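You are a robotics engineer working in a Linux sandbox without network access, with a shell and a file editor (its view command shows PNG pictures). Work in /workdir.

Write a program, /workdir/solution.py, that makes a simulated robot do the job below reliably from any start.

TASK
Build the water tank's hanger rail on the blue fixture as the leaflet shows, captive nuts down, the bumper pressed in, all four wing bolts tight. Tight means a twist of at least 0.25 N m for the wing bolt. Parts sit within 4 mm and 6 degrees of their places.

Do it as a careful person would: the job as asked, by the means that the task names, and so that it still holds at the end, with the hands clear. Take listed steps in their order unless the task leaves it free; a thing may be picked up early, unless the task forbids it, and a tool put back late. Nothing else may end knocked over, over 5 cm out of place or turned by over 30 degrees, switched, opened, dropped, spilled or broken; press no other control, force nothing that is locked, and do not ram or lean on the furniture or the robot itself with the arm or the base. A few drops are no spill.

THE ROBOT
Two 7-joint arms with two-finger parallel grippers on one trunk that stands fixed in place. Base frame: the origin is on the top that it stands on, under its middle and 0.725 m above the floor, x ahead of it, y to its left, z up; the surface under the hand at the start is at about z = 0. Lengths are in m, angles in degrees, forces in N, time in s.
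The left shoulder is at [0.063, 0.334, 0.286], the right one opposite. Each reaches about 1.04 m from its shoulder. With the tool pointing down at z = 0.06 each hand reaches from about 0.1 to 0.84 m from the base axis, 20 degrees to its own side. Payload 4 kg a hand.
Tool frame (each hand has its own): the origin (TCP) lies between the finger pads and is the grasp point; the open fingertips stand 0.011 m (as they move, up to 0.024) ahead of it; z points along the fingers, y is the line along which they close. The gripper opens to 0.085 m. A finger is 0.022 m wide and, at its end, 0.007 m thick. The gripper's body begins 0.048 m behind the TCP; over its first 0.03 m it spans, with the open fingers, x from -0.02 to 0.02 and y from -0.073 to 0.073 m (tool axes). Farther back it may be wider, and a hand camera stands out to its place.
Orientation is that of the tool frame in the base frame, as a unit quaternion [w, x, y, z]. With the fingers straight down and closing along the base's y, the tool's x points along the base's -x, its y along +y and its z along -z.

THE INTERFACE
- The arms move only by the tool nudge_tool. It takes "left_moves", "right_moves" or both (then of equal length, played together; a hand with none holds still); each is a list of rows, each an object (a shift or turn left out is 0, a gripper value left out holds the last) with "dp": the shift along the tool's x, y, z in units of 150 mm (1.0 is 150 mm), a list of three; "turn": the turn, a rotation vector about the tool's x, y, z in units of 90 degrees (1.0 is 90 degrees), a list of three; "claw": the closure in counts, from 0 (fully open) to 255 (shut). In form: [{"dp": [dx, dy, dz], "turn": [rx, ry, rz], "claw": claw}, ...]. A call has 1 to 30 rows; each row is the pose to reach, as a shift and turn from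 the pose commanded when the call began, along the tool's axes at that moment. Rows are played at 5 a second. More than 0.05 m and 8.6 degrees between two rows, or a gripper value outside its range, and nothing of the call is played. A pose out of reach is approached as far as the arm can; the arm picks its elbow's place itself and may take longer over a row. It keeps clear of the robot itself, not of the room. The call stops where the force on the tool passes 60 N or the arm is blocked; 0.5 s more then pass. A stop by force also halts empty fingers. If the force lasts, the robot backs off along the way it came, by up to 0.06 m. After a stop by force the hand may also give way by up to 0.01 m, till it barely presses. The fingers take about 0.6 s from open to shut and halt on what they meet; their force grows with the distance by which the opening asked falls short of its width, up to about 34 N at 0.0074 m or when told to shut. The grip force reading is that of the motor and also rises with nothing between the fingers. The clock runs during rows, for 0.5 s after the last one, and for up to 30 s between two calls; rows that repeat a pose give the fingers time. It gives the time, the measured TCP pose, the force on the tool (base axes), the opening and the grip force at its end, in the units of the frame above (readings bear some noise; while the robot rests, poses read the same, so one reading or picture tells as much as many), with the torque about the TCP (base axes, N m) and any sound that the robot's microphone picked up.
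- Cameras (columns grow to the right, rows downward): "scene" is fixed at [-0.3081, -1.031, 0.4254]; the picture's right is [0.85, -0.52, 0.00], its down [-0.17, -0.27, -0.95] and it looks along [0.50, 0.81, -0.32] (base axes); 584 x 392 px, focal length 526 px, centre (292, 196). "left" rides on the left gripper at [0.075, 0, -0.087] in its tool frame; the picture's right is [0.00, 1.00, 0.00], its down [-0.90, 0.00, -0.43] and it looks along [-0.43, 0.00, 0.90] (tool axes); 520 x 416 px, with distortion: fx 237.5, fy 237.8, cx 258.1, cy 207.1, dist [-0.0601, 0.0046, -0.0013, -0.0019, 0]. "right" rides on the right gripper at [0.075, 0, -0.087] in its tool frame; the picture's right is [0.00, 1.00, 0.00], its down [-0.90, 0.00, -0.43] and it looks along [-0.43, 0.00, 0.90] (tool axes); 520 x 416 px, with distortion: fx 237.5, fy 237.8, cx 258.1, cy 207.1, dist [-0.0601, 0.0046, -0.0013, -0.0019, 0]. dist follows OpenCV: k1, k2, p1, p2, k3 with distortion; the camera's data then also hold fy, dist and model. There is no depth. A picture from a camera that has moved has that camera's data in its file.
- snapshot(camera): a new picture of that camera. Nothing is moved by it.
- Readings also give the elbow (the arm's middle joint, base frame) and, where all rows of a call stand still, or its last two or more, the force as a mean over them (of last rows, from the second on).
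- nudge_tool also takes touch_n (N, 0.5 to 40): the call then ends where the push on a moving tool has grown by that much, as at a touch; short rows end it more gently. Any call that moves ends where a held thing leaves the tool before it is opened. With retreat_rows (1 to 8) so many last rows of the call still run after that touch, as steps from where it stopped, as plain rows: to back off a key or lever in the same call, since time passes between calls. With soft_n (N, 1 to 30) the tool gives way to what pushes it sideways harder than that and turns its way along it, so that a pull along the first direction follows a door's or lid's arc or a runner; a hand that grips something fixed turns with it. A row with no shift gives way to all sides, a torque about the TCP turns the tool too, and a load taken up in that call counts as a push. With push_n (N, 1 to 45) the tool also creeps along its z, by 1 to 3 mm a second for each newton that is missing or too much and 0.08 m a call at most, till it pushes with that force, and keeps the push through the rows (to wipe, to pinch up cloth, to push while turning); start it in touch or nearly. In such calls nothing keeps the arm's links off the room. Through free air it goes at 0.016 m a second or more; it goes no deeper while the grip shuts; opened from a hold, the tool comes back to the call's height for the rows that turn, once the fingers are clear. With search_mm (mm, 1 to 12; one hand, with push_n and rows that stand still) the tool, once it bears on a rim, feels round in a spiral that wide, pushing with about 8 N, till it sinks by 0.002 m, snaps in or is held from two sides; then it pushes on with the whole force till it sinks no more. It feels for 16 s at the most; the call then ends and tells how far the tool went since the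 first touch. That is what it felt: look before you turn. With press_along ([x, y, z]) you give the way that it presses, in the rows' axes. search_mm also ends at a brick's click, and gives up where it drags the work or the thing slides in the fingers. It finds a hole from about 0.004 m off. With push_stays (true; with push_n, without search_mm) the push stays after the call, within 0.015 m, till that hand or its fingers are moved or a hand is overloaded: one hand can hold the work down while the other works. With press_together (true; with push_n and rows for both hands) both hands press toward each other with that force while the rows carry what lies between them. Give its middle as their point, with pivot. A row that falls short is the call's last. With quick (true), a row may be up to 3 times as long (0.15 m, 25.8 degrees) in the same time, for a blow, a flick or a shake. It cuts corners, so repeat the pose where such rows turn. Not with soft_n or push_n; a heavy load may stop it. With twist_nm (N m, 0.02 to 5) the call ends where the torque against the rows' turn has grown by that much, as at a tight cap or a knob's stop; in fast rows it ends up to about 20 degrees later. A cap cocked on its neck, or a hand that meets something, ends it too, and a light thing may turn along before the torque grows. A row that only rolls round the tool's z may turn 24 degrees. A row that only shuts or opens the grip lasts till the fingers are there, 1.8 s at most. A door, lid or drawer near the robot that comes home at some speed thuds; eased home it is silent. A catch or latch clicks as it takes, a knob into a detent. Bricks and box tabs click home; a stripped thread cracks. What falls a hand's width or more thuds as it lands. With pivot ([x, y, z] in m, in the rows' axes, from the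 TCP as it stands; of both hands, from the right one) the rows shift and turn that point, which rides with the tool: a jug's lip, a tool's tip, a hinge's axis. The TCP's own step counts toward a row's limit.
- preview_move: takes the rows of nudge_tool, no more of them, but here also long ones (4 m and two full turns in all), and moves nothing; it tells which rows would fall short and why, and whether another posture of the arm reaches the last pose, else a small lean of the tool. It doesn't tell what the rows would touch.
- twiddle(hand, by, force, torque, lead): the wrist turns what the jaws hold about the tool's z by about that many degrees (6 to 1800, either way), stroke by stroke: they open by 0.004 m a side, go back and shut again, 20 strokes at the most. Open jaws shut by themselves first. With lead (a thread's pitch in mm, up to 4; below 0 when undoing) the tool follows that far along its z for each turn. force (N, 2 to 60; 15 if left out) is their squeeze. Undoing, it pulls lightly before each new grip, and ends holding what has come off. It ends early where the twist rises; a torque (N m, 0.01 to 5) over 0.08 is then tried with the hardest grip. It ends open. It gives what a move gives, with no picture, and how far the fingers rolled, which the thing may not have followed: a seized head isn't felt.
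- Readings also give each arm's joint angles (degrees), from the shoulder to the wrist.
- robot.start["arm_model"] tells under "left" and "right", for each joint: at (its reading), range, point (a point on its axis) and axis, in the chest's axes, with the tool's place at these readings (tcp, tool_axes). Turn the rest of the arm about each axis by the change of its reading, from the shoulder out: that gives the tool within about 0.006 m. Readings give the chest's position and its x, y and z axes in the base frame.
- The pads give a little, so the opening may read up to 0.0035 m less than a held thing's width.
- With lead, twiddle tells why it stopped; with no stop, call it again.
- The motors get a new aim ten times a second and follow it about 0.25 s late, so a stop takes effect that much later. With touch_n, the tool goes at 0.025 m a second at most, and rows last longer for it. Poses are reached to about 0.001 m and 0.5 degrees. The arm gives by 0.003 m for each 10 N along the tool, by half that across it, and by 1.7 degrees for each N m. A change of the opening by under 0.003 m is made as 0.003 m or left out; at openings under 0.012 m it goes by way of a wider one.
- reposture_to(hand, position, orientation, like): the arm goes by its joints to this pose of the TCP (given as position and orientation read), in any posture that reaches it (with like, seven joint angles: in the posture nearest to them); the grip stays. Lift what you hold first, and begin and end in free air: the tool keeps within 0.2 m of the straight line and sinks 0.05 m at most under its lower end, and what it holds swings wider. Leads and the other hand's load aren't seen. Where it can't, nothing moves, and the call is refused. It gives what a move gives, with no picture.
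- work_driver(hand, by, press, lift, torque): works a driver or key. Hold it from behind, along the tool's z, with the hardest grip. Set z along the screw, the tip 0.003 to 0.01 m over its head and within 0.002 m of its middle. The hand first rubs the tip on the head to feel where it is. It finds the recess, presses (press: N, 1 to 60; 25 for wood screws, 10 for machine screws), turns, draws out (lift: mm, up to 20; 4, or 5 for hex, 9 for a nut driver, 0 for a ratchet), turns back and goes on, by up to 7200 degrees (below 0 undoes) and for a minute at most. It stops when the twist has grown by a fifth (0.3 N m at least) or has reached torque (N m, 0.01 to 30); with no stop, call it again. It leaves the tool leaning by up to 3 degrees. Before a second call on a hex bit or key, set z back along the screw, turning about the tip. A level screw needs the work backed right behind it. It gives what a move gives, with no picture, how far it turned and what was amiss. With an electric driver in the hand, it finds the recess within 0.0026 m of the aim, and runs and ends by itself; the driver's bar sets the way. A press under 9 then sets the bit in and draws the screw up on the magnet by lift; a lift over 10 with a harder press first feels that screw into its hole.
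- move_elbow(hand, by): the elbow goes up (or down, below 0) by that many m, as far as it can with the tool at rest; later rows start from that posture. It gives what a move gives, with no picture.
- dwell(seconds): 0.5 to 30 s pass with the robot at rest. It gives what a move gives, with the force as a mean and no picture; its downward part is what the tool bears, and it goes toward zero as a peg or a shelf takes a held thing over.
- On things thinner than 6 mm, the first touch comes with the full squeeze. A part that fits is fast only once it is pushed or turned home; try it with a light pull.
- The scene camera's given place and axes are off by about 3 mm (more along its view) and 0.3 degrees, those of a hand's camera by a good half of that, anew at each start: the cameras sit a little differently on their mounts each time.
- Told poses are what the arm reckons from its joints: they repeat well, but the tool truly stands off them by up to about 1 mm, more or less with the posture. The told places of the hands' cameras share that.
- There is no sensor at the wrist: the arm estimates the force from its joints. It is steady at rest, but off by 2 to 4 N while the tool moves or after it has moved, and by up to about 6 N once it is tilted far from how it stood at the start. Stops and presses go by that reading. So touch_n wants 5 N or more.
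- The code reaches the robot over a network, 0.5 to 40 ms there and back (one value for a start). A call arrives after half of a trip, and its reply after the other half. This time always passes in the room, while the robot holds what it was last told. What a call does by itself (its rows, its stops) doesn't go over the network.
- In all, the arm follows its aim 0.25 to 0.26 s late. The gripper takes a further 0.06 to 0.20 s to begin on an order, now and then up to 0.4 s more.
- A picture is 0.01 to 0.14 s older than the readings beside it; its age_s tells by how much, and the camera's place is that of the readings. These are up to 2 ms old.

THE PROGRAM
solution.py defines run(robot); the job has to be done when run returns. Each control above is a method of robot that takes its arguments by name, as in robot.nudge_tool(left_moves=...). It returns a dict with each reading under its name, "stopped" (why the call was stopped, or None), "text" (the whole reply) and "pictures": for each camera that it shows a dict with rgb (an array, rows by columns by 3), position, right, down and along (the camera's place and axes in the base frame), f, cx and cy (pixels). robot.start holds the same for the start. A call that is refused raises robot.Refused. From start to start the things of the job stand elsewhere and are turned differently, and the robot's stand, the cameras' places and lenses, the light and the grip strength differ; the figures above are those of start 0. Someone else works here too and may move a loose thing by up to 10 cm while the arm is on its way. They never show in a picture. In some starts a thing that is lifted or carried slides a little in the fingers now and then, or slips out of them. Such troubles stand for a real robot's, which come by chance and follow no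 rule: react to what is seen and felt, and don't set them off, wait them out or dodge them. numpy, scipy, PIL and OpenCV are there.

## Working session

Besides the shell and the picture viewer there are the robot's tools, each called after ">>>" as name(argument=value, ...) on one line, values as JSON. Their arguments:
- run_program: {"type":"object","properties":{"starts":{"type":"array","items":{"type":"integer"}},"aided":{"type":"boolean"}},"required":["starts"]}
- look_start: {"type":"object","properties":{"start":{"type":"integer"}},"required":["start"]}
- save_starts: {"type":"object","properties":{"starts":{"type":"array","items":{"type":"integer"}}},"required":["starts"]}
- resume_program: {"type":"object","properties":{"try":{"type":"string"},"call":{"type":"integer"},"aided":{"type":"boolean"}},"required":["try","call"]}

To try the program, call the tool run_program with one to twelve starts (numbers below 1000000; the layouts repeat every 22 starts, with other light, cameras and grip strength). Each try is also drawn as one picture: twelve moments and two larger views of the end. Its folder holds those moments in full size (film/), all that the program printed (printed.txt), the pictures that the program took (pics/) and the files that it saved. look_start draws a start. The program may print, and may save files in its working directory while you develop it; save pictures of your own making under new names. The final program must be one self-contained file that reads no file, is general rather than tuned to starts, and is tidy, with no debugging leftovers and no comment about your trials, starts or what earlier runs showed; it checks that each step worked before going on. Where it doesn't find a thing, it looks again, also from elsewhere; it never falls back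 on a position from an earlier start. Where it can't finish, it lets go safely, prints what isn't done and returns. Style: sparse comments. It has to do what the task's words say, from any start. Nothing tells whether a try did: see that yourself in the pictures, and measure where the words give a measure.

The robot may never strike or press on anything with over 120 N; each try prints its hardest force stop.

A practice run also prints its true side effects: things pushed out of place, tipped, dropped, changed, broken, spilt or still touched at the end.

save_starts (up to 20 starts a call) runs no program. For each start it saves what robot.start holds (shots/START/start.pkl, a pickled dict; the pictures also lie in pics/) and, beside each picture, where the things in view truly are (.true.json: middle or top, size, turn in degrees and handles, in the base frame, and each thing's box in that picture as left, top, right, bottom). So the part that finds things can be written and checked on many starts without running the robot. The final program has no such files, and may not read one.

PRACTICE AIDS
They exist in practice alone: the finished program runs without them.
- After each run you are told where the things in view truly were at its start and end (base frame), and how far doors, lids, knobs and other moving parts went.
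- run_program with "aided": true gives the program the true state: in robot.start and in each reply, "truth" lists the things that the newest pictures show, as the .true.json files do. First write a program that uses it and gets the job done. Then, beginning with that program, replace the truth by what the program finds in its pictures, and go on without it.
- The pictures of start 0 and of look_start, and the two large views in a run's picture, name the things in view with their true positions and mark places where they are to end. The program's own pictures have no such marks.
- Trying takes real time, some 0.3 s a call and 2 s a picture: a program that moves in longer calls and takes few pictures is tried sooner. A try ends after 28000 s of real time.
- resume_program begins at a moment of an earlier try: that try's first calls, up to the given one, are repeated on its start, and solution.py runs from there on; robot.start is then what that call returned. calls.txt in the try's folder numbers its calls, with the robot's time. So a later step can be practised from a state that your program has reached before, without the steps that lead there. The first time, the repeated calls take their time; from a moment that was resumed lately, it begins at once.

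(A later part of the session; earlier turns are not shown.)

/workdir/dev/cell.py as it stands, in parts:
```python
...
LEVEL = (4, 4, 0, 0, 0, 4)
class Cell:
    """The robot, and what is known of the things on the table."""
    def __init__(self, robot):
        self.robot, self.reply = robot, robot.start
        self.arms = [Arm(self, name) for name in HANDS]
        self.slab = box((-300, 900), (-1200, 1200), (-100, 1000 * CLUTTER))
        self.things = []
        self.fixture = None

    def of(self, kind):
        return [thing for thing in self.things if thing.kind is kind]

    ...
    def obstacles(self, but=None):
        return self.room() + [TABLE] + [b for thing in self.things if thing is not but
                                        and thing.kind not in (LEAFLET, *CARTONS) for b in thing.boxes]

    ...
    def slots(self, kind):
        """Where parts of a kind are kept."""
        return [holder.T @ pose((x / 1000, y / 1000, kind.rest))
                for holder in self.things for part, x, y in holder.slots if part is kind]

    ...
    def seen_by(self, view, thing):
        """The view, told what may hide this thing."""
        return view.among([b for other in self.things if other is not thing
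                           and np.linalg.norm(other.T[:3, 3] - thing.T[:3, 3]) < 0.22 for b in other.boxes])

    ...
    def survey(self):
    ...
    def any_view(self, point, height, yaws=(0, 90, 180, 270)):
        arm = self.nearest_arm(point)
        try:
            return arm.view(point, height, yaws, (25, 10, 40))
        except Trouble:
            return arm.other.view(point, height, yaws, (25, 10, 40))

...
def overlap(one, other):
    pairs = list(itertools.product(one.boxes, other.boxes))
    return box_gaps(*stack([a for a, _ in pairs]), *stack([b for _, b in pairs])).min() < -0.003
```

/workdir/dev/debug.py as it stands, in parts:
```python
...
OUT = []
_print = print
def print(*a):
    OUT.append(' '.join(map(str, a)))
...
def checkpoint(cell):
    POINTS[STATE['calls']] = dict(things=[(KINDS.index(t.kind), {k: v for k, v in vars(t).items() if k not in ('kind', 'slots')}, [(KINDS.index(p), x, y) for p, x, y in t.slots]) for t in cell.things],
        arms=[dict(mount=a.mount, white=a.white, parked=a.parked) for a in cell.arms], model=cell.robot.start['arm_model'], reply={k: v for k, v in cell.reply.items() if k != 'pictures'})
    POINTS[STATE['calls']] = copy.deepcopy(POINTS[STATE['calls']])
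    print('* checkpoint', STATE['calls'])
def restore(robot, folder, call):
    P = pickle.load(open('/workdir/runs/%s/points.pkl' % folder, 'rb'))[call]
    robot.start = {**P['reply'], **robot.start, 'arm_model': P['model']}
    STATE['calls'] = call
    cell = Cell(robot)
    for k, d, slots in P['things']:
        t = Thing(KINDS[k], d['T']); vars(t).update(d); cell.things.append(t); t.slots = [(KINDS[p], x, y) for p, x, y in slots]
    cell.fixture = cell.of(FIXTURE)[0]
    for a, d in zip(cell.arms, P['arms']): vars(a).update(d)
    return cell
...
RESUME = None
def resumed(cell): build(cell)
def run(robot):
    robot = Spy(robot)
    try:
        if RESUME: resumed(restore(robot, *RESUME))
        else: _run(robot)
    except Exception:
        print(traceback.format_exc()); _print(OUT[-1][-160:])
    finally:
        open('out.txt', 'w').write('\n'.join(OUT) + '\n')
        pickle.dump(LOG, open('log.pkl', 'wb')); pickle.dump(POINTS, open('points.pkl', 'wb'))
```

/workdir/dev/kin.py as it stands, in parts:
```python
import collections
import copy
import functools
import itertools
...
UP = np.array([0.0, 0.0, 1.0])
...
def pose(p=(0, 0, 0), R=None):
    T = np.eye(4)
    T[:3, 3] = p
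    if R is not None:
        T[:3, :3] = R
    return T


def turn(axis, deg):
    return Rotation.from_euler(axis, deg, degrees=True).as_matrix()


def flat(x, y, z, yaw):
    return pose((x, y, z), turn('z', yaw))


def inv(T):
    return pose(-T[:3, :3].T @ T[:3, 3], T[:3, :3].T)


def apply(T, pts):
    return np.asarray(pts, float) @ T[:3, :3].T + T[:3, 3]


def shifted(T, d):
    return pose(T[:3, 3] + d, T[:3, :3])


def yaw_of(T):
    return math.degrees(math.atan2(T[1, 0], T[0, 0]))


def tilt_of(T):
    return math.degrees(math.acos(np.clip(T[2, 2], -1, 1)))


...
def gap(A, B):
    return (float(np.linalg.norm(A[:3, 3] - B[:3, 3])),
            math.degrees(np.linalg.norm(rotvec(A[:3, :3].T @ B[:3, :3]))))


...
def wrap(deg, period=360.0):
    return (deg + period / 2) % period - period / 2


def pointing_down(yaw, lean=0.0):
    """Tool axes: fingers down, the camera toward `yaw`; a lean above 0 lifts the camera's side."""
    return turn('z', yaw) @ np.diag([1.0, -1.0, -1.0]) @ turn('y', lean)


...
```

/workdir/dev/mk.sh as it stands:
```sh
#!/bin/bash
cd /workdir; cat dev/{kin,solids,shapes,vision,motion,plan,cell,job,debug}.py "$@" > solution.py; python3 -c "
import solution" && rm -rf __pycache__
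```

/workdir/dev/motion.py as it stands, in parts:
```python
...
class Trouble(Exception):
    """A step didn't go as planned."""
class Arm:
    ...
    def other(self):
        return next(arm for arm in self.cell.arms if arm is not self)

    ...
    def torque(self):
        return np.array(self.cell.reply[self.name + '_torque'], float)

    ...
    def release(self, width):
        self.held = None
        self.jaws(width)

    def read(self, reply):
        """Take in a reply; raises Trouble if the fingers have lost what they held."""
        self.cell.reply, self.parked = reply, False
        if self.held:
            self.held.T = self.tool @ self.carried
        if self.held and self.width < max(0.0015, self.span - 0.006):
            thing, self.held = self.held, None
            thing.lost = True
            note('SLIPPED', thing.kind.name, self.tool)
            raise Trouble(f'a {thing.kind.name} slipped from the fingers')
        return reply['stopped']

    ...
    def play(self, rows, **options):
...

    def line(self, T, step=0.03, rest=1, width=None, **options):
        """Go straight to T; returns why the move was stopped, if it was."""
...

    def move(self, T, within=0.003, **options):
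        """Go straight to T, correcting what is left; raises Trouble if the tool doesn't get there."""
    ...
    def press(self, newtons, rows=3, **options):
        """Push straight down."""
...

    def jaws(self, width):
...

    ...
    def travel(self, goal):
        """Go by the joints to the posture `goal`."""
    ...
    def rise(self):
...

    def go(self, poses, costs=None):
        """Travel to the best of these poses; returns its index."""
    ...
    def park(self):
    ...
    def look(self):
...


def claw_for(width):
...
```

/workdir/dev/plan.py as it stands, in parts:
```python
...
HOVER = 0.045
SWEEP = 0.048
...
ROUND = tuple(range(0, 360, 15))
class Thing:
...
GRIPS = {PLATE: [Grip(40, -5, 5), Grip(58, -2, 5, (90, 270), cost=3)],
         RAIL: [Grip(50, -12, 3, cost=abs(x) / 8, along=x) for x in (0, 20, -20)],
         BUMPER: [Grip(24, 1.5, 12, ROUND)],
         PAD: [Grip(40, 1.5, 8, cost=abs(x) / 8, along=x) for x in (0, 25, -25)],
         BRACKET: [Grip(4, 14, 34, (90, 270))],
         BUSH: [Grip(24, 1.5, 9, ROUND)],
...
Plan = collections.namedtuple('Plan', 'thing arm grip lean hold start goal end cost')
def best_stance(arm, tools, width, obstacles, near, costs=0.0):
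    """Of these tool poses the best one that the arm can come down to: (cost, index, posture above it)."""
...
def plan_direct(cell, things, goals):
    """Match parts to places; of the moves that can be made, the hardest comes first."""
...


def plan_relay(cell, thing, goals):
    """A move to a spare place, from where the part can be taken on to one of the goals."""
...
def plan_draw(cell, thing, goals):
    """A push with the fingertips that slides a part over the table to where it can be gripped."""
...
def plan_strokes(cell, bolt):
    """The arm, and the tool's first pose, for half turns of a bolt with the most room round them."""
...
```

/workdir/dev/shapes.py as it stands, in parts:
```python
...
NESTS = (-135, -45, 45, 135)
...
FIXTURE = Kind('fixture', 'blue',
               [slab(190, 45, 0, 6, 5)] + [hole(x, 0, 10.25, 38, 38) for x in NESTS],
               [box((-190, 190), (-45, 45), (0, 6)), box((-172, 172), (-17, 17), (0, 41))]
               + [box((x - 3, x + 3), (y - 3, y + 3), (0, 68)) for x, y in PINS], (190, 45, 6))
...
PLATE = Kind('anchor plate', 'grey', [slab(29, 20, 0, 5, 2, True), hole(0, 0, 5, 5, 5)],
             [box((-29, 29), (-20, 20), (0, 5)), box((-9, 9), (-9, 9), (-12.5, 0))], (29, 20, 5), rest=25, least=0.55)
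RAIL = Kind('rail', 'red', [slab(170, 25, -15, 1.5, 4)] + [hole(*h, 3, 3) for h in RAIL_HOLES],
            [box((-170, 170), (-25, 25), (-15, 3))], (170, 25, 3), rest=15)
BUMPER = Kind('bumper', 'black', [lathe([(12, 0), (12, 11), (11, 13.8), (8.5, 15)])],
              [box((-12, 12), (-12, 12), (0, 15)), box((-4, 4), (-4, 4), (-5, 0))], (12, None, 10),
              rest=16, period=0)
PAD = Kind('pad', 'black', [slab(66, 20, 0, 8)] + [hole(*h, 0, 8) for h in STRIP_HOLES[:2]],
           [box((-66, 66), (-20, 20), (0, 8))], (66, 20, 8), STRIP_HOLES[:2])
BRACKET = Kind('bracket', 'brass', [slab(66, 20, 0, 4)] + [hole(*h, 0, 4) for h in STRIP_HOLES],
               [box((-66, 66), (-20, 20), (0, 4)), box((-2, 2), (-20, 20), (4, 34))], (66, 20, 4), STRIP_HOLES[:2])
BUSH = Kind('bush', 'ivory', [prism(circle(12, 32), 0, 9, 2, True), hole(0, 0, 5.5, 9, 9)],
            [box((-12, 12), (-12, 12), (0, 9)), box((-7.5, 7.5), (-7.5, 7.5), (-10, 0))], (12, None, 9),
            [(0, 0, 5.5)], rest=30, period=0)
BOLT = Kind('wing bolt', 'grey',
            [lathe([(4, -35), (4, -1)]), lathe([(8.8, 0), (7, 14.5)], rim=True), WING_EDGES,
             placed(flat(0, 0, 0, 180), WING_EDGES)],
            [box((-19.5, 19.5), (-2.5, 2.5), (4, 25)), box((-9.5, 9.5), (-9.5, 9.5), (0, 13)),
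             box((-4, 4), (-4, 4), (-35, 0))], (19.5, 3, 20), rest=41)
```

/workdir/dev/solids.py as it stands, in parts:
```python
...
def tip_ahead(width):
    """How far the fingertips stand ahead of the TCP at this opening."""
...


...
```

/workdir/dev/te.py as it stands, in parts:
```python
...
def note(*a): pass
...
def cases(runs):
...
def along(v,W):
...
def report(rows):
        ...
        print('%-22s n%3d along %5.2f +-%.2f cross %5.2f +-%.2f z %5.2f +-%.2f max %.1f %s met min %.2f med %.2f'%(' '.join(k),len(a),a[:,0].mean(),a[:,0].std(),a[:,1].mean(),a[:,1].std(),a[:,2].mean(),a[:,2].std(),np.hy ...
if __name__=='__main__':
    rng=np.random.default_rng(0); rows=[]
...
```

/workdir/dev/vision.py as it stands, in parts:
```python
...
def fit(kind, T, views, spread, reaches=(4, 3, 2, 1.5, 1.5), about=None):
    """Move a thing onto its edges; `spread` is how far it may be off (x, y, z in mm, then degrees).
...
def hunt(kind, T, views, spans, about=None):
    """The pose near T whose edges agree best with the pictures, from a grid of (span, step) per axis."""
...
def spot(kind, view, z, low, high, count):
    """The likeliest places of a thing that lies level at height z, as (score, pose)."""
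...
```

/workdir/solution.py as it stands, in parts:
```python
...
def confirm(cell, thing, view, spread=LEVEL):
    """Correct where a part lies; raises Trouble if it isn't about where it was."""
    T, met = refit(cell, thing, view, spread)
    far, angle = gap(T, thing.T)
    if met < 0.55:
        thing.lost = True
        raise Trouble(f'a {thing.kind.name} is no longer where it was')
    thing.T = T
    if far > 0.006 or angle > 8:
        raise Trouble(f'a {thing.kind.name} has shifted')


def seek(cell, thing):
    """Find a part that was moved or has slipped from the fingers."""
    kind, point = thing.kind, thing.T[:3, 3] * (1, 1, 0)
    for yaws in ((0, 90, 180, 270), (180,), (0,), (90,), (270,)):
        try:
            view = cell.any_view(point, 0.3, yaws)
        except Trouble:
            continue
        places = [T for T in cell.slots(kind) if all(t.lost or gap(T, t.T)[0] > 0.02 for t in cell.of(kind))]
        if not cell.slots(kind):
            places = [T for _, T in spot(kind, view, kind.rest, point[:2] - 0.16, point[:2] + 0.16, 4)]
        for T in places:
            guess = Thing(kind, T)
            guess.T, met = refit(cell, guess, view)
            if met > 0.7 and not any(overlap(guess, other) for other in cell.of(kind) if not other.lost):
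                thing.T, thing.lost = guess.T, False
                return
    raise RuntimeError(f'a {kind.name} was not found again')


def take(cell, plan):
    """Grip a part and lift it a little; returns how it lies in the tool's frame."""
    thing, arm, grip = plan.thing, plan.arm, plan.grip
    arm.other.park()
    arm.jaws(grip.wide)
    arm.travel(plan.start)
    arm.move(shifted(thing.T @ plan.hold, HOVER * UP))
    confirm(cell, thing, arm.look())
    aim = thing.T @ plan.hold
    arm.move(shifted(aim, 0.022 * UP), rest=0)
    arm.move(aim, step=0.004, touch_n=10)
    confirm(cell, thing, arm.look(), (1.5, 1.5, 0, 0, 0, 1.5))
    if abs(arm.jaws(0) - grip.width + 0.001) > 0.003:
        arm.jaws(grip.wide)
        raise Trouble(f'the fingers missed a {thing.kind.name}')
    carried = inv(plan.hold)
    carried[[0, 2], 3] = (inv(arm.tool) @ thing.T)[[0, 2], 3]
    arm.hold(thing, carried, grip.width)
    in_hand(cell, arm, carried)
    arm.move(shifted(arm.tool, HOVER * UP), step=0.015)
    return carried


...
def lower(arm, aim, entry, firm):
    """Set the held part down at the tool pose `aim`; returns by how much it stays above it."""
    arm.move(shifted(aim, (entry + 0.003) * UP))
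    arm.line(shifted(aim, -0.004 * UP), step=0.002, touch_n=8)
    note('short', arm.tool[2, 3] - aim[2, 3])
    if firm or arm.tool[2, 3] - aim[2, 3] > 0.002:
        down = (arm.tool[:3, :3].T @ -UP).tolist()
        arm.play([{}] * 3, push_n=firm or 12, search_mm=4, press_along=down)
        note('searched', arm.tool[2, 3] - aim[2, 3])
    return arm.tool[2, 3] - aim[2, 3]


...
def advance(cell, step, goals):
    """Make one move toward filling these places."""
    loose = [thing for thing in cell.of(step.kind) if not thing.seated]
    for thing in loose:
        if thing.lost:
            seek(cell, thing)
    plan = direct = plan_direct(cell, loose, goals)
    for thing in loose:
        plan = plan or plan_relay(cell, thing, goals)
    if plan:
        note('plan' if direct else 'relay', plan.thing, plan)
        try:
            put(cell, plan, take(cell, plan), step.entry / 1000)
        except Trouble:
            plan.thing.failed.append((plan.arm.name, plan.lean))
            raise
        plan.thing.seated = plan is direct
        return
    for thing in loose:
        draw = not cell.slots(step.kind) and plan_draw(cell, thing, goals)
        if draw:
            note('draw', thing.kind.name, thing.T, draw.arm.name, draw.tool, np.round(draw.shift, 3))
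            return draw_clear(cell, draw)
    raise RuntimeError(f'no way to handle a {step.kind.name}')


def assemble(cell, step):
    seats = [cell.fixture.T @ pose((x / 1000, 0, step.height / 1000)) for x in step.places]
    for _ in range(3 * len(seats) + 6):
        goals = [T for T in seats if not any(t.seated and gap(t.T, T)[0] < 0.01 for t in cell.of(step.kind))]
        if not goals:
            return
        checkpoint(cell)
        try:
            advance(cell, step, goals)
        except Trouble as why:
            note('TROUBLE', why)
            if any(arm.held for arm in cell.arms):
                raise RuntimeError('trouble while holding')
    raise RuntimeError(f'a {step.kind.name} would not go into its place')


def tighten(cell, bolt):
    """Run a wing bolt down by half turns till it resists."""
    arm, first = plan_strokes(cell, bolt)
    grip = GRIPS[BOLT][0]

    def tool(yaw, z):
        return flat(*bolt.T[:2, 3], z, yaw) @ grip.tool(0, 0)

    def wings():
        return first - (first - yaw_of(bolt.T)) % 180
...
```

```bash
cd /workdir; cat > dev/job.py <<'E'


# ---------------------------------------------------------------- handling

# The leaflet's steps: the kind, its places along the fixture, the height of its seat, how far above
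# the seat it first meets something, and from how far above it is let go (mm).
Step = collections.namedtuple('Step', 'kind places height entry drop')
STEPS = [Step(PLATE, NESTS, 41, 28, 2), Step(RAIL, (0,), 46, 23, 2), Step(BUMPER, (0,), 49, 6, -4),
         Step(PAD, (-90, 90), 49, 20, 2), Step(BRACKET, (-90, 90), 57, 12, 2), Step(BUSH, NESTS, 61, 11, 2),
         Step(BOLT, NESTS, 78, 28, -4)]
SOCKETS = {BUMPER: RAIL, BUSH: BRACKET, BOLT: BUSH}
WIDE_REACH, CLOSE_REACH = (6, 4, 3, 2, 1.5, 1.5), (2, 1.5, 1.5)


class Stuck(Exception):
    """The job can't go on."""


def refit(cell, thing, view, spread=LEVEL, about=None):
    """The pose near the known one that suits the picture best, and the share of its edges that are met."""
    kind, views = thing.kind, [cell.seen_by(view, thing)]
    spread = spread if kind.period else spread[:5] + (0,)
    widest = np.argsort(spread, kind='stable')[-3:]
    grid = [(1.5 * s, 0.7 if k < 3 else 1) if k in widest else (0, 0) for k, s in enumerate(spread)]
    starts = (thing.T, WIDE_REACH), (thing.T, CLOSE_REACH), (hunt(kind, thing.T, views, grid, about), CLOSE_REACH)
    fits = [fit(kind, T, views, spread, reaches, about) for T, reaches in starts]
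    T, met, shown = max(fits, key=lambda f: f[1] - 10 * gap(f[0], thing.T)[0])
    note('refit', thing, T, met, shown)
    return T, met


def confirm(cell, thing, view, spread=LEVEL):
    """Correct where a part lies; raises Trouble if it isn't about where it was."""
    T, met = refit(cell, thing, view, spread)
    far, angle = gap(T, thing.T)
    if met < 0.6:
        thing.lost = True
        raise Trouble(f'a {thing.kind.name} is not where it should be')
    thing.T = T
    if far > 0.006 or angle > 8:
        raise Trouble(f'a {thing.kind.name} has shifted')


def seek(cell, thing):
    """Find a part that was moved or has slipped from the fingers."""
    kind, point = thing.kind, thing.T[:3, 3] * (1, 1, 0)
    for yaws in ((0, 90, 180, 270), (180,), (0,), (90,), (270,)):
        try:
            view = cell.any_view(point, 0.3, yaws)
        except Trouble:
            continue
        places = [T for T in cell.slots(kind) if all(t.lost or gap(T, t.T)[0] > 0.02 for t in cell.of(kind))]
        if not cell.slots(kind):
            places = [T for _, T in spot(kind, view, kind.rest, point[:2] - 0.16, point[:2] + 0.16, 4)]
        for T in places + [thing.T]:
            guess = Thing(kind, T)
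            guess.T, met = refit(cell, guess, view)
            if met > 0.7 and not any(overlap(guess, other) for other in cell.of(kind) if not other.lost):
                thing.T, thing.lost = guess.T, False
                return
    raise Stuck(f'a {kind.name} was not found again')


def take(cell, plan):
    """Grip a part and lift it a little."""
    thing, arm, grip = plan.thing, plan.arm, plan.grip
    arm.other.park()
    arm.jaws(grip.wide)
    arm.travel(plan.start)
    arm.move(shifted(thing.T @ plan.hold, HOVER * UP))
    confirm(cell, thing, arm.look())
    aim = thing.T @ plan.hold
    arm.move(shifted(aim, 0.022 * UP), rest=0)
    arm.move(aim, 0.0012, step=0.004, touch_n=10)
    if abs(arm.jaws(0) - grip.width + 0.001) > 0.003:
        arm.jaws(grip.wide)
        raise Trouble(f'the fingers missed a {thing.kind.name}')
    carried = inv(plan.hold)
    carried[[0, 2], 3] = (inv(arm.tool) @ thing.T)[[0, 2], 3]
    arm.held, arm.carried, arm.span = thing, carried, grip.width
    arm.move(shifted(arm.tool, HOVER * UP), step=0.015)


def check_hold(cell, plan, view, doubt):
    """See whether the held part has slid in the fingers, and allow for it."""
    thing, arm = plan.thing, plan.arm
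    pads = apply(thing.T, (plan.grip.along, 0, (plan.grip.low + plan.grip.high) / 2))
    about = flat(*pads, math.degrees(math.atan2(view.tool[0, 1], -view.tool[1, 1])))
    _, before = refit(cell, thing, view, (0.7, 0.7, 0.7, 0, 1, 0), about)
    T, met = refit(cell, thing, view, (3, 0.7, 5, 0, 8, 0) if doubt else (0.7, 0.7, 5, 0, 8, 0), about)
    far, angle = gap(T, thing.T)
    if met > 0.65 and (doubt or met > before + 0.12 and (far > 0.002 or angle > 4)):
        note('SLID', thing.kind.name, far, angle)
        thing.T, arm.carried = T, inv(view.tool) @ T


def socket_offset(cell, plan, view):
    """How far the hole that a part goes into lies off its nominal place."""
    holders = [thing for thing in cell.of(SOCKETS.get(plan.thing.kind)) if thing.seated]
    if not holders or plan.goal[2, 3] < 0.045:
        return np.zeros(3)
    holder = min(holders, key=lambda thing: gap(thing.T, plan.goal)[0])
    T, met = refit(cell, holder, view, (1.5, 1.5, 0, 0, 0, 1))
    return (T @ inv(holder.T) @ plan.goal - plan.goal)[:3, 3] if met > 0.7 else np.zeros(3)


def lower(arm, aim, entry, drop):
    """Bring the held part down to the tool pose `aim`, feeling for the hole if it catches."""
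    arm.move(shifted(aim, (entry + 0.004) * UP), 0.0007, step=0.005, touch_n=10)
    arm.line(shifted(aim, drop * UP), step=0.002, touch_n=8)
    note('short', arm.tool[2, 3] - aim[2, 3])
    if arm.tool[2, 3] - aim[2, 3] > (0.004 if drop > 0 else 0.0024):
        arm.press(10, search_mm=4)
        note('searched', arm.tool[2, 3] - aim[2, 3])
    return arm.tool[2, 3] - aim[2, 3] < 0.004


def put(cell, plan, entry, drop):
    """Set the held part down at its goal and see that it lies there."""
    thing, arm = plan.thing, plan.arm
    arm.travel(plan.end)
    for attempt in range(3):
        arm.move(shifted(plan.goal @ inv(arm.carried), max(HOVER, entry + 0.02) * UP))
        view = arm.look()
        check_hold(cell, plan, view, attempt > 0)
        if lower(arm, shifted(plan.goal, socket_offset(cell, plan, view)) @ inv(arm.carried), entry, drop):
            break
    else:
        raise Trouble(f'a {thing.kind.name} does not go into its place')
    if thing.kind is BUMPER and plan.goal[2, 3] > 0.045:
        arm.press(45, 8)
    arm.release(plan.grip.loose)
    thing.T = plan.goal
    arm.line(shifted(arm.tool, HOVER * UP), step=0.015)
    if not lies_right(cell, thing, arm.look()) and not lies_right(cell, thing, cell.any_view(thing.T[:3, 3], 0.2)):
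        thing.lost = True
        raise Trouble(f'a {thing.kind.name} does not lie right')


def lies_right(cell, thing, view):
    T, met = refit(cell, thing, view, (2, 2, 1.5, 1.5, 1.5, 2))
    far, angle = gap(T, thing.T)
    return met > 0.6 and far < 0.004 and (tilt_of(T) if thing.kind is BOLT else angle) < 6


def transfer(cell, plan, step):
    """Take a part to its goal; if it can't be set down there, it goes back."""
    source = plan.thing.T
    try:
        take(cell, plan)
        put(cell, plan, step.entry / 1000, step.drop / 1000)
    except Trouble as why:
        plan.thing.failed.append((plan.arm.name, plan.lean))
        if plan.arm.held:
            note('BACK', why)
            put(cell, plan._replace(goal=source, end=plan.start), 0.03, -0.004)
        raise


def draw_clear(cell, draw):
    thing, arm = draw.thing, draw.arm
    arm.other.park()
    arm.jaws(draw.width)
    arm.travel(draw.start)
    arm.move(shifted(draw.tool, HOVER * UP))
    was = thing.T
    confirm(cell, thing, arm.look())
    aim = shifted(draw.tool, thing.T[:3, 3] - was[:3, 3])
    arm.move(shifted(aim, 0.022 * UP), rest=0)
    arm.move(aim, step=0.004, touch_n=10)
    arm.line(shifted(aim, draw.shift), step=0.004, touch_n=15)
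    way = draw.shift / np.linalg.norm(draw.shift)
    thing.T = shifted(thing.T, way * max(0, (arm.tool - aim)[:3, 3] @ way - 0.004))
    arm.move(shifted(arm.tool, 0.08 * UP - 0.01 * way), step=0.015)
    view = arm.look()
    thing.T = hunt(thing.kind, thing.T, [view], [(12, 2), (12, 2), (0, 0), (0, 0), (0, 0), (24, 3)])
    confirm(cell, thing, view)


def advance(cell, step, goals):
    """Make one move toward filling these places."""
    loose = [thing for thing in cell.of(step.kind) if not thing.seated]
    for thing in loose:
        if thing.lost:
            seek(cell, thing)
            if any(gap(thing.T, T)[0] < 0.003 and tilt_of(thing.T) < 4 for T in goals):
                thing.seated = True
                return
    plan = direct = plan_direct(cell, loose, goals)
    for thing in loose:
        plan = plan or plan_relay(cell, thing, goals)
    if plan:
        note('plan' if direct else 'relay', plan.thing, plan)
        transfer(cell, plan, step)
        plan.thing.seated = plan is direct
        return
    for thing in loose:
        draw = not cell.slots(step.kind) and plan_draw(cell, thing, goals)
        if draw:
            note('draw', thing.kind.name, thing.T, draw.arm.name, draw.tool, np.round(draw.shift, 3))
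            return draw_clear(cell, draw)
    raise Stuck(f'there is no way to handle a {step.kind.name}')


def persist(cell, tries, done, action, what):
    """Repeat an action, whatever trouble it meets, till its work is done."""
    for _ in range(tries):
        if done():
            return
        checkpoint(cell)
        try:
            action()
        except Trouble as why:
            note('TROUBLE', why)
            if any(arm.held for arm in cell.arms):
                raise Stuck(str(why))
    if not done():
        raise Stuck(what)


def assemble(cell, step):
    seats = [cell.fixture.T @ pose((x / 1000, 0, step.height / 1000)) for x in step.places]

    def goals():
        return [T for T in seats if not any(t.seated and gap(t.T, T)[0] < 0.01 for t in cell.of(step.kind))]

    persist(cell, 3 * len(seats) + 6, lambda: not goals(), lambda: advance(cell, step, goals()),
            f'a {step.kind.name} would not go into its place')


def press_bumper(cell):
    """Push on the bumper with shut fingers."""
    bumper = cell.of(BUMPER)[0]
    tools = [pose(bumper.T[:3, 3] + (0.017 + tip_ahead(0)) * UP, pointing_down(yaw)) for yaw in ROUND]
    stances = [(best_stance(arm, tools, 0, cell.obstacles(bumper), arm.joints), arm) for arm in cell.arms]
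    if not any(stance for stance, _ in stances):
        raise Stuck('the bumper is out of reach')
    (_, k, above), arm = min((s for s in stances if s[0]), key=lambda s: s[0][0])
    arm.other.park()
    arm.jaws(0)
    arm.travel(above)
    arm.move(shifted(tools[k], 0.005 * UP), 0.001)
    arm.line(shifted(tools[k], -0.006 * UP), step=0.002, touch_n=8)
    arm.press(45, 10)
    arm.line(shifted(arm.tool, HOVER * UP), step=0.015)


def tighten(cell, bolt):
    """Run a wing bolt down by half turns till it resists."""
    strokes = plan_strokes(cell, bolt)
    if not strokes:
        raise Stuck('a wing bolt is out of reach')
    arm, first = strokes
    grip = GRIPS[BOLT][0]

    def tool(yaw, z):
        return flat(*bolt.T[:2, 3], z, yaw) @ grip.tool(0, 0)

    def wings():
        return first - (first - yaw_of(bolt.T)) % 180

    arm.other.park()
    arm.jaws(grip.wide)
    above = shifted(tool(first - 90, bolt.T[2, 3]), 0.08 * UP)
    arm.go([above])
    arm.move(shifted(tool(wings(), bolt.T[2, 3]), HOVER * UP))
    view = arm.look()
    bolt.T = hunt(BOLT, bolt.T, [cell.seen_by(view, bolt)], [(2, 1), (2, 1), (0, 0), (0, 0), (0, 0), (90, 6)])
    bolt.T = refit(cell, bolt, view, (1, 1, 0, 0, 0, 5))[0]
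    yaw, z = first - 90 + wrap(yaw_of(bolt.T) - first + 90, 180), bolt.T[2, 3]
    arm.move(shifted(tool(yaw, z), 0.022 * UP))
    arm.move(tool(yaw, z), 0.0012, step=0.004, touch_n=10)
    rest = arm.torque[2]
    arm.jaws(0)
    lift = arm.tool[2, 3] - z
    for stroke in range(20):
        turns = np.linspace(yaw, first - 180, 10)[1:]
        stopped = arm.play(arm.rows([tool(a, z) for a in (*turns, turns[-1])]), twist_nm=0.4, push_n=4)
        z = arm.tool[2, 3] - lift
        if stopped:
            arm.play([{'turn': [0, 0, 5 / 90]}] * 3)
            note('twist', arm.torque[2], rest, z, stroke)
            if arm.torque[2] > 0.5:
                bolt.tight = z < 0.073
                break
        yaw = first - 90 + wrap(yaw_of(arm.tool) - first + 90)
        if yaw < first - 170:
            turns = np.linspace(yaw, first, 10)
            arm.play([{'claw': claw_for(SWEEP)}] + arm.rows([tool(a, z) for a in (*turns, first, first)]))
            arm.jaws(0)
            yaw = first
    arm.jaws(grip.wide)
    bolt.T = flat(*bolt.T[:2, 3], z, yaw_of(arm.tool))
    arm.move(shifted(arm.tool, HOVER * UP), step=0.015)
    refit(cell, bolt, arm.look(), (1, 1, 3, 0, 0, 5))


def build(cell):
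    for step in STEPS:
        assemble(cell, step)
        if step.kind is BUMPER:
            persist(cell, 3, lambda: cell.snapped, lambda: press_bumper(cell), 'the bumper does not snap in')
    for bolt in sorted(cell.of(BOLT), key=lambda bolt: abs(bolt.T[1, 3] - cell.fixture.T[1, 3])):
        persist(cell, 3, lambda: bolt.tight, lambda: tighten(cell, bolt), 'a wing bolt does not get tight')


def stand_clear(cell):
    """Set down whatever is still held, and take the hands away."""
    for arm in cell.arms:
        with contextlib.suppress(Trouble, cell.robot.Refused):
            if arm.held:
                arm.line(shifted(arm.tool, -arm.tool[2, 3] * UP), step=0.005, touch_n=8)
                arm.release(arm.span + 0.012)
            arm.rise()
    for arm in cell.arms:
        with contextlib.suppress(Trouble, cell.robot.Refused):
            arm.park()


def left_undone(cell):
    missing = [(step.kind.name, len(step.places) - sum(t.seated for t in cell.of(step.kind))) for step in STEPS]
    out = [f'{count} x {name} not in place' for name, count in missing if count]
    if not cell.snapped:
        out.append('bumper not pressed in')
    loose = len(NESTS) - sum(bolt.tight for bolt in cell.of(BOLT))
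    return out + [f'{loose} x wing bolt not tight'] * (loose > 0)


def run(robot):
    cell = Cell(robot)
    try:
        cell.survey()
        build(cell)
    except (Stuck, Trouble, robot.Refused) as why:
        print('Stopped:', why)
    stand_clear(cell)
    undone = left_undone(cell)
    print('Not done: ' + '; '.join(undone) if undone else 'The hanger rail is built and its bolts are tight.')
E
python3 - <<'E'
s=open('dev/kin.py').read().replace("import collections\n","import collections\nimport contextlib\n"); open('dev/kin.py','w').write(s)
s=open('dev/cell.py').read().replace("        self.fixture = None\n","        self.fixture = None\n        self.snapped = False\n"); open('dev/cell.py','w').write(s)
s=open('dev/motion.py').read().replace("""        self.cell.reply, self.parked = reply, False
""","""        self.cell.reply, self.parked = reply, False
        self.cell.snapped |= 'snap' in str(reply.get('heard'))
"""); open('dev/motion.py','w').write(s)
s=open('dev/debug.py').read()
s=s.replace("model=cell.robot.start['arm_model'],","snapped=cell.snapped, model=cell.robot.start['arm_model'],")
s=s.replace("    cell.fixture = cell.of(FIXTURE)[0]\n","    cell.fixture = cell.of(FIXTURE)[0]; cell.snapped = P.get('snapped', False)\n")
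s=s.replace("def resumed(cell): build(cell)","def resumed(cell):\n    try: build(cell)\n    except (Stuck, Trouble) as why: print('Stopped:', why)\n    stand_clear(cell); print(left_undone(cell))")
s=s.replace("print(traceback.format_exc()); _print(OUT[-1][-160:])\n    finally:\n","print(traceback.format_exc())\n    finally:\n        _print(([o for o in OUT if o.startswith('Stopped')] + OUT[-1:])[0][-160:])\n")
open('dev/debug.py','w').write(s)
E
cat > /tmp/t3.py <<'E'
exec(open('/workdir/dev/te.py').read().split("if __name__")[0])
rng=np.random.default_rng(0)
class A: pass
rows=[]; t0=time.time(); n=0
for run,i,what,kind,W,v,cell in cases(['019_start%d'%k for k in (0,1,2,3,5)]):
    if what!='held': continue
    for name,dz,rot in (('none',0,0),('z4',4,0),('z2r8',2,8)):
        g=GRIPS[kind][0]; th=Thing(kind,W); arm=A()
        about=flat(*apply(W,(0,0,(g.low+g.high)/2)),math.degrees(math.atan2(v.tool[0,1],-v.tool[1,1])))
        th.T=about@pose((rng.normal(0,0.0004),0,dz/1000),turn('y',rot*rng.choice([-1,1])))@inv(about)@W
        check_hold(cell,Plan(th,arm,g,0,0,0,0,0,0),v,False); n+=1
        rows.append(((kind.name,name),[*(along(v,W)@(th.T-W)[:3,3]*1000),tilt_of(th.T)],'%s:%d'%(run[9:],i)))
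report(rows); print((time.time()-t0)/n)
E
python3 /tmp/t3.py
```

```text
anchor plate none      n 17 along -0.01 +-0.31 cross -0.00 +-0.00 z  0.00 +-0.00 max 0.6 5:17 met min 0.00 med 0.00
anchor plate z2r8      n 17 along -0.20 +-0.49 cross -0.04 +-0.62 z  0.46 +-1.04 max 1.5 5:27 met min 0.04 med 1.21
anchor plate z4        n 17 along -0.00 +-0.42 cross -0.30 +-0.42 z  0.20 +-1.47 max 1.3 2:17 met min 0.00 med 0.76
bracket none           n  2 along  0.01 +-0.13 cross  0.00 +-0.00 z  0.00 +-0.00 max 0.1 1:68 met min 0.00 med 0.00
bracket z2r8           n  2 along -0.43 +-0.11 cross -0.89 +-0.00 z -1.01 +-0.14 max 1.0 1:57 met min 0.39 med 0.47
bracket z4             n  2 along -0.47 +-0.08 cross -0.89 +-0.00 z -1.04 +-0.08 max 1.1 1:57 met min 0.20 med 0.51
bush none              n  4 along -0.18 +-0.28 cross -0.00 +-0.00 z -0.00 +-0.00 max 0.5 1:73 met min 0.00 med 0.00
bush z2r8              n  4 along  0.20 +-0.72 cross -0.03 +-0.05 z  1.49 +-0.96 max 1.4 1:78 met min 0.47 med 8.00
bush z4                n  4 along -0.40 +-0.65 cross -0.02 +-0.04 z  2.45 +-2.69 max 1.5 1:88 met min 0.00 med 0.00
pad none               n  4 along -0.05 +-0.58 cross -0.00 +-0.00 z -0.00 +-0.00 max 0.9 2:54 met min 0.00 med 0.00
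pad z2r8               n  4 along  0.24 +-0.28 cross  0.19 +-0.76 z  0.54 +-1.71 max 1.3 1:52 met min 0.55 med 0.93
pad z4                 n  4 along  0.08 +-0.29 cross -0.23 +-0.34 z  1.70 +-2.59 max 0.8 1:47 met min 0.00 med 0.24
rail none              n  2 along -0.31 +-0.25 cross -0.00 +-0.00 z  0.00 +-0.00 max 0.6 2:40 met min 0.00 med 0.00
rail z2r8              n  2 along -0.42 +-0.15 cross -0.01 +-0.58 z -0.47 +-0.34 max 0.8 2:40 met min 0.27 med 0.80
rail z4                n  2 along -0.38 +-0.12 cross -0.01 +-0.58 z -0.32 +-0.40 max 0.7 2:40 met min 0.19 med 0.70
wing bolt none         n  2 along  0.39 +-0.01 cross -0.00 +-0.00 z  0.00 +-0.00 max 0.4 1:93 met min 0.00 med 0.00
wing bolt z2r8         n  2 along  0.96 +-1.83 cross  0.23 +-0.23 z -0.10 +-2.29 max 2.8 1:98 met min 1.24 med 4.62
wing bolt z4           n  2 along  0.37 +-0.35 cross -0.00 +-0.00 z  4.00 +-0.00 max 0.7 1:93 met min 0.00 med 0.00
0.11742211413639848
```

```bash
cd /workdir; dev/mk.sh; python3 dev/tp.py 019_start0 019_start3 019_start5 | cut -c1-260
```

```text
019_start0 A pla:r-22,l0,r-12,r0, rai:l-12, bum:r-12, pad:l0,r0, bra:r-22,r0, bus:r-30,r-22,r12,r12, bol:r-22,l-22,r-12,r0, tight:l15,l15,l15,l75 7s
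019_start3 A pla:r-22,l0,r-12,r0, rai:l-12, bum:r-12, pad:l22@-25,l0, bra:r-22,r0, bus:r-30,r-22,r12,r12, bol:r-22,r-22,r-12,r0, tight:l15,l15,l75,l15 7s
019_start5 A pla:l-12,r0,r-12,l0, rai:l-12, bum:r-12, pad:l0,DRAWl21/34,l0, bra:r-22,r0, bus:r-30,r-22,r12,r0, bol:r-12,r-12,l12,r0, tight:l15,l15,l15,l75 7s
```

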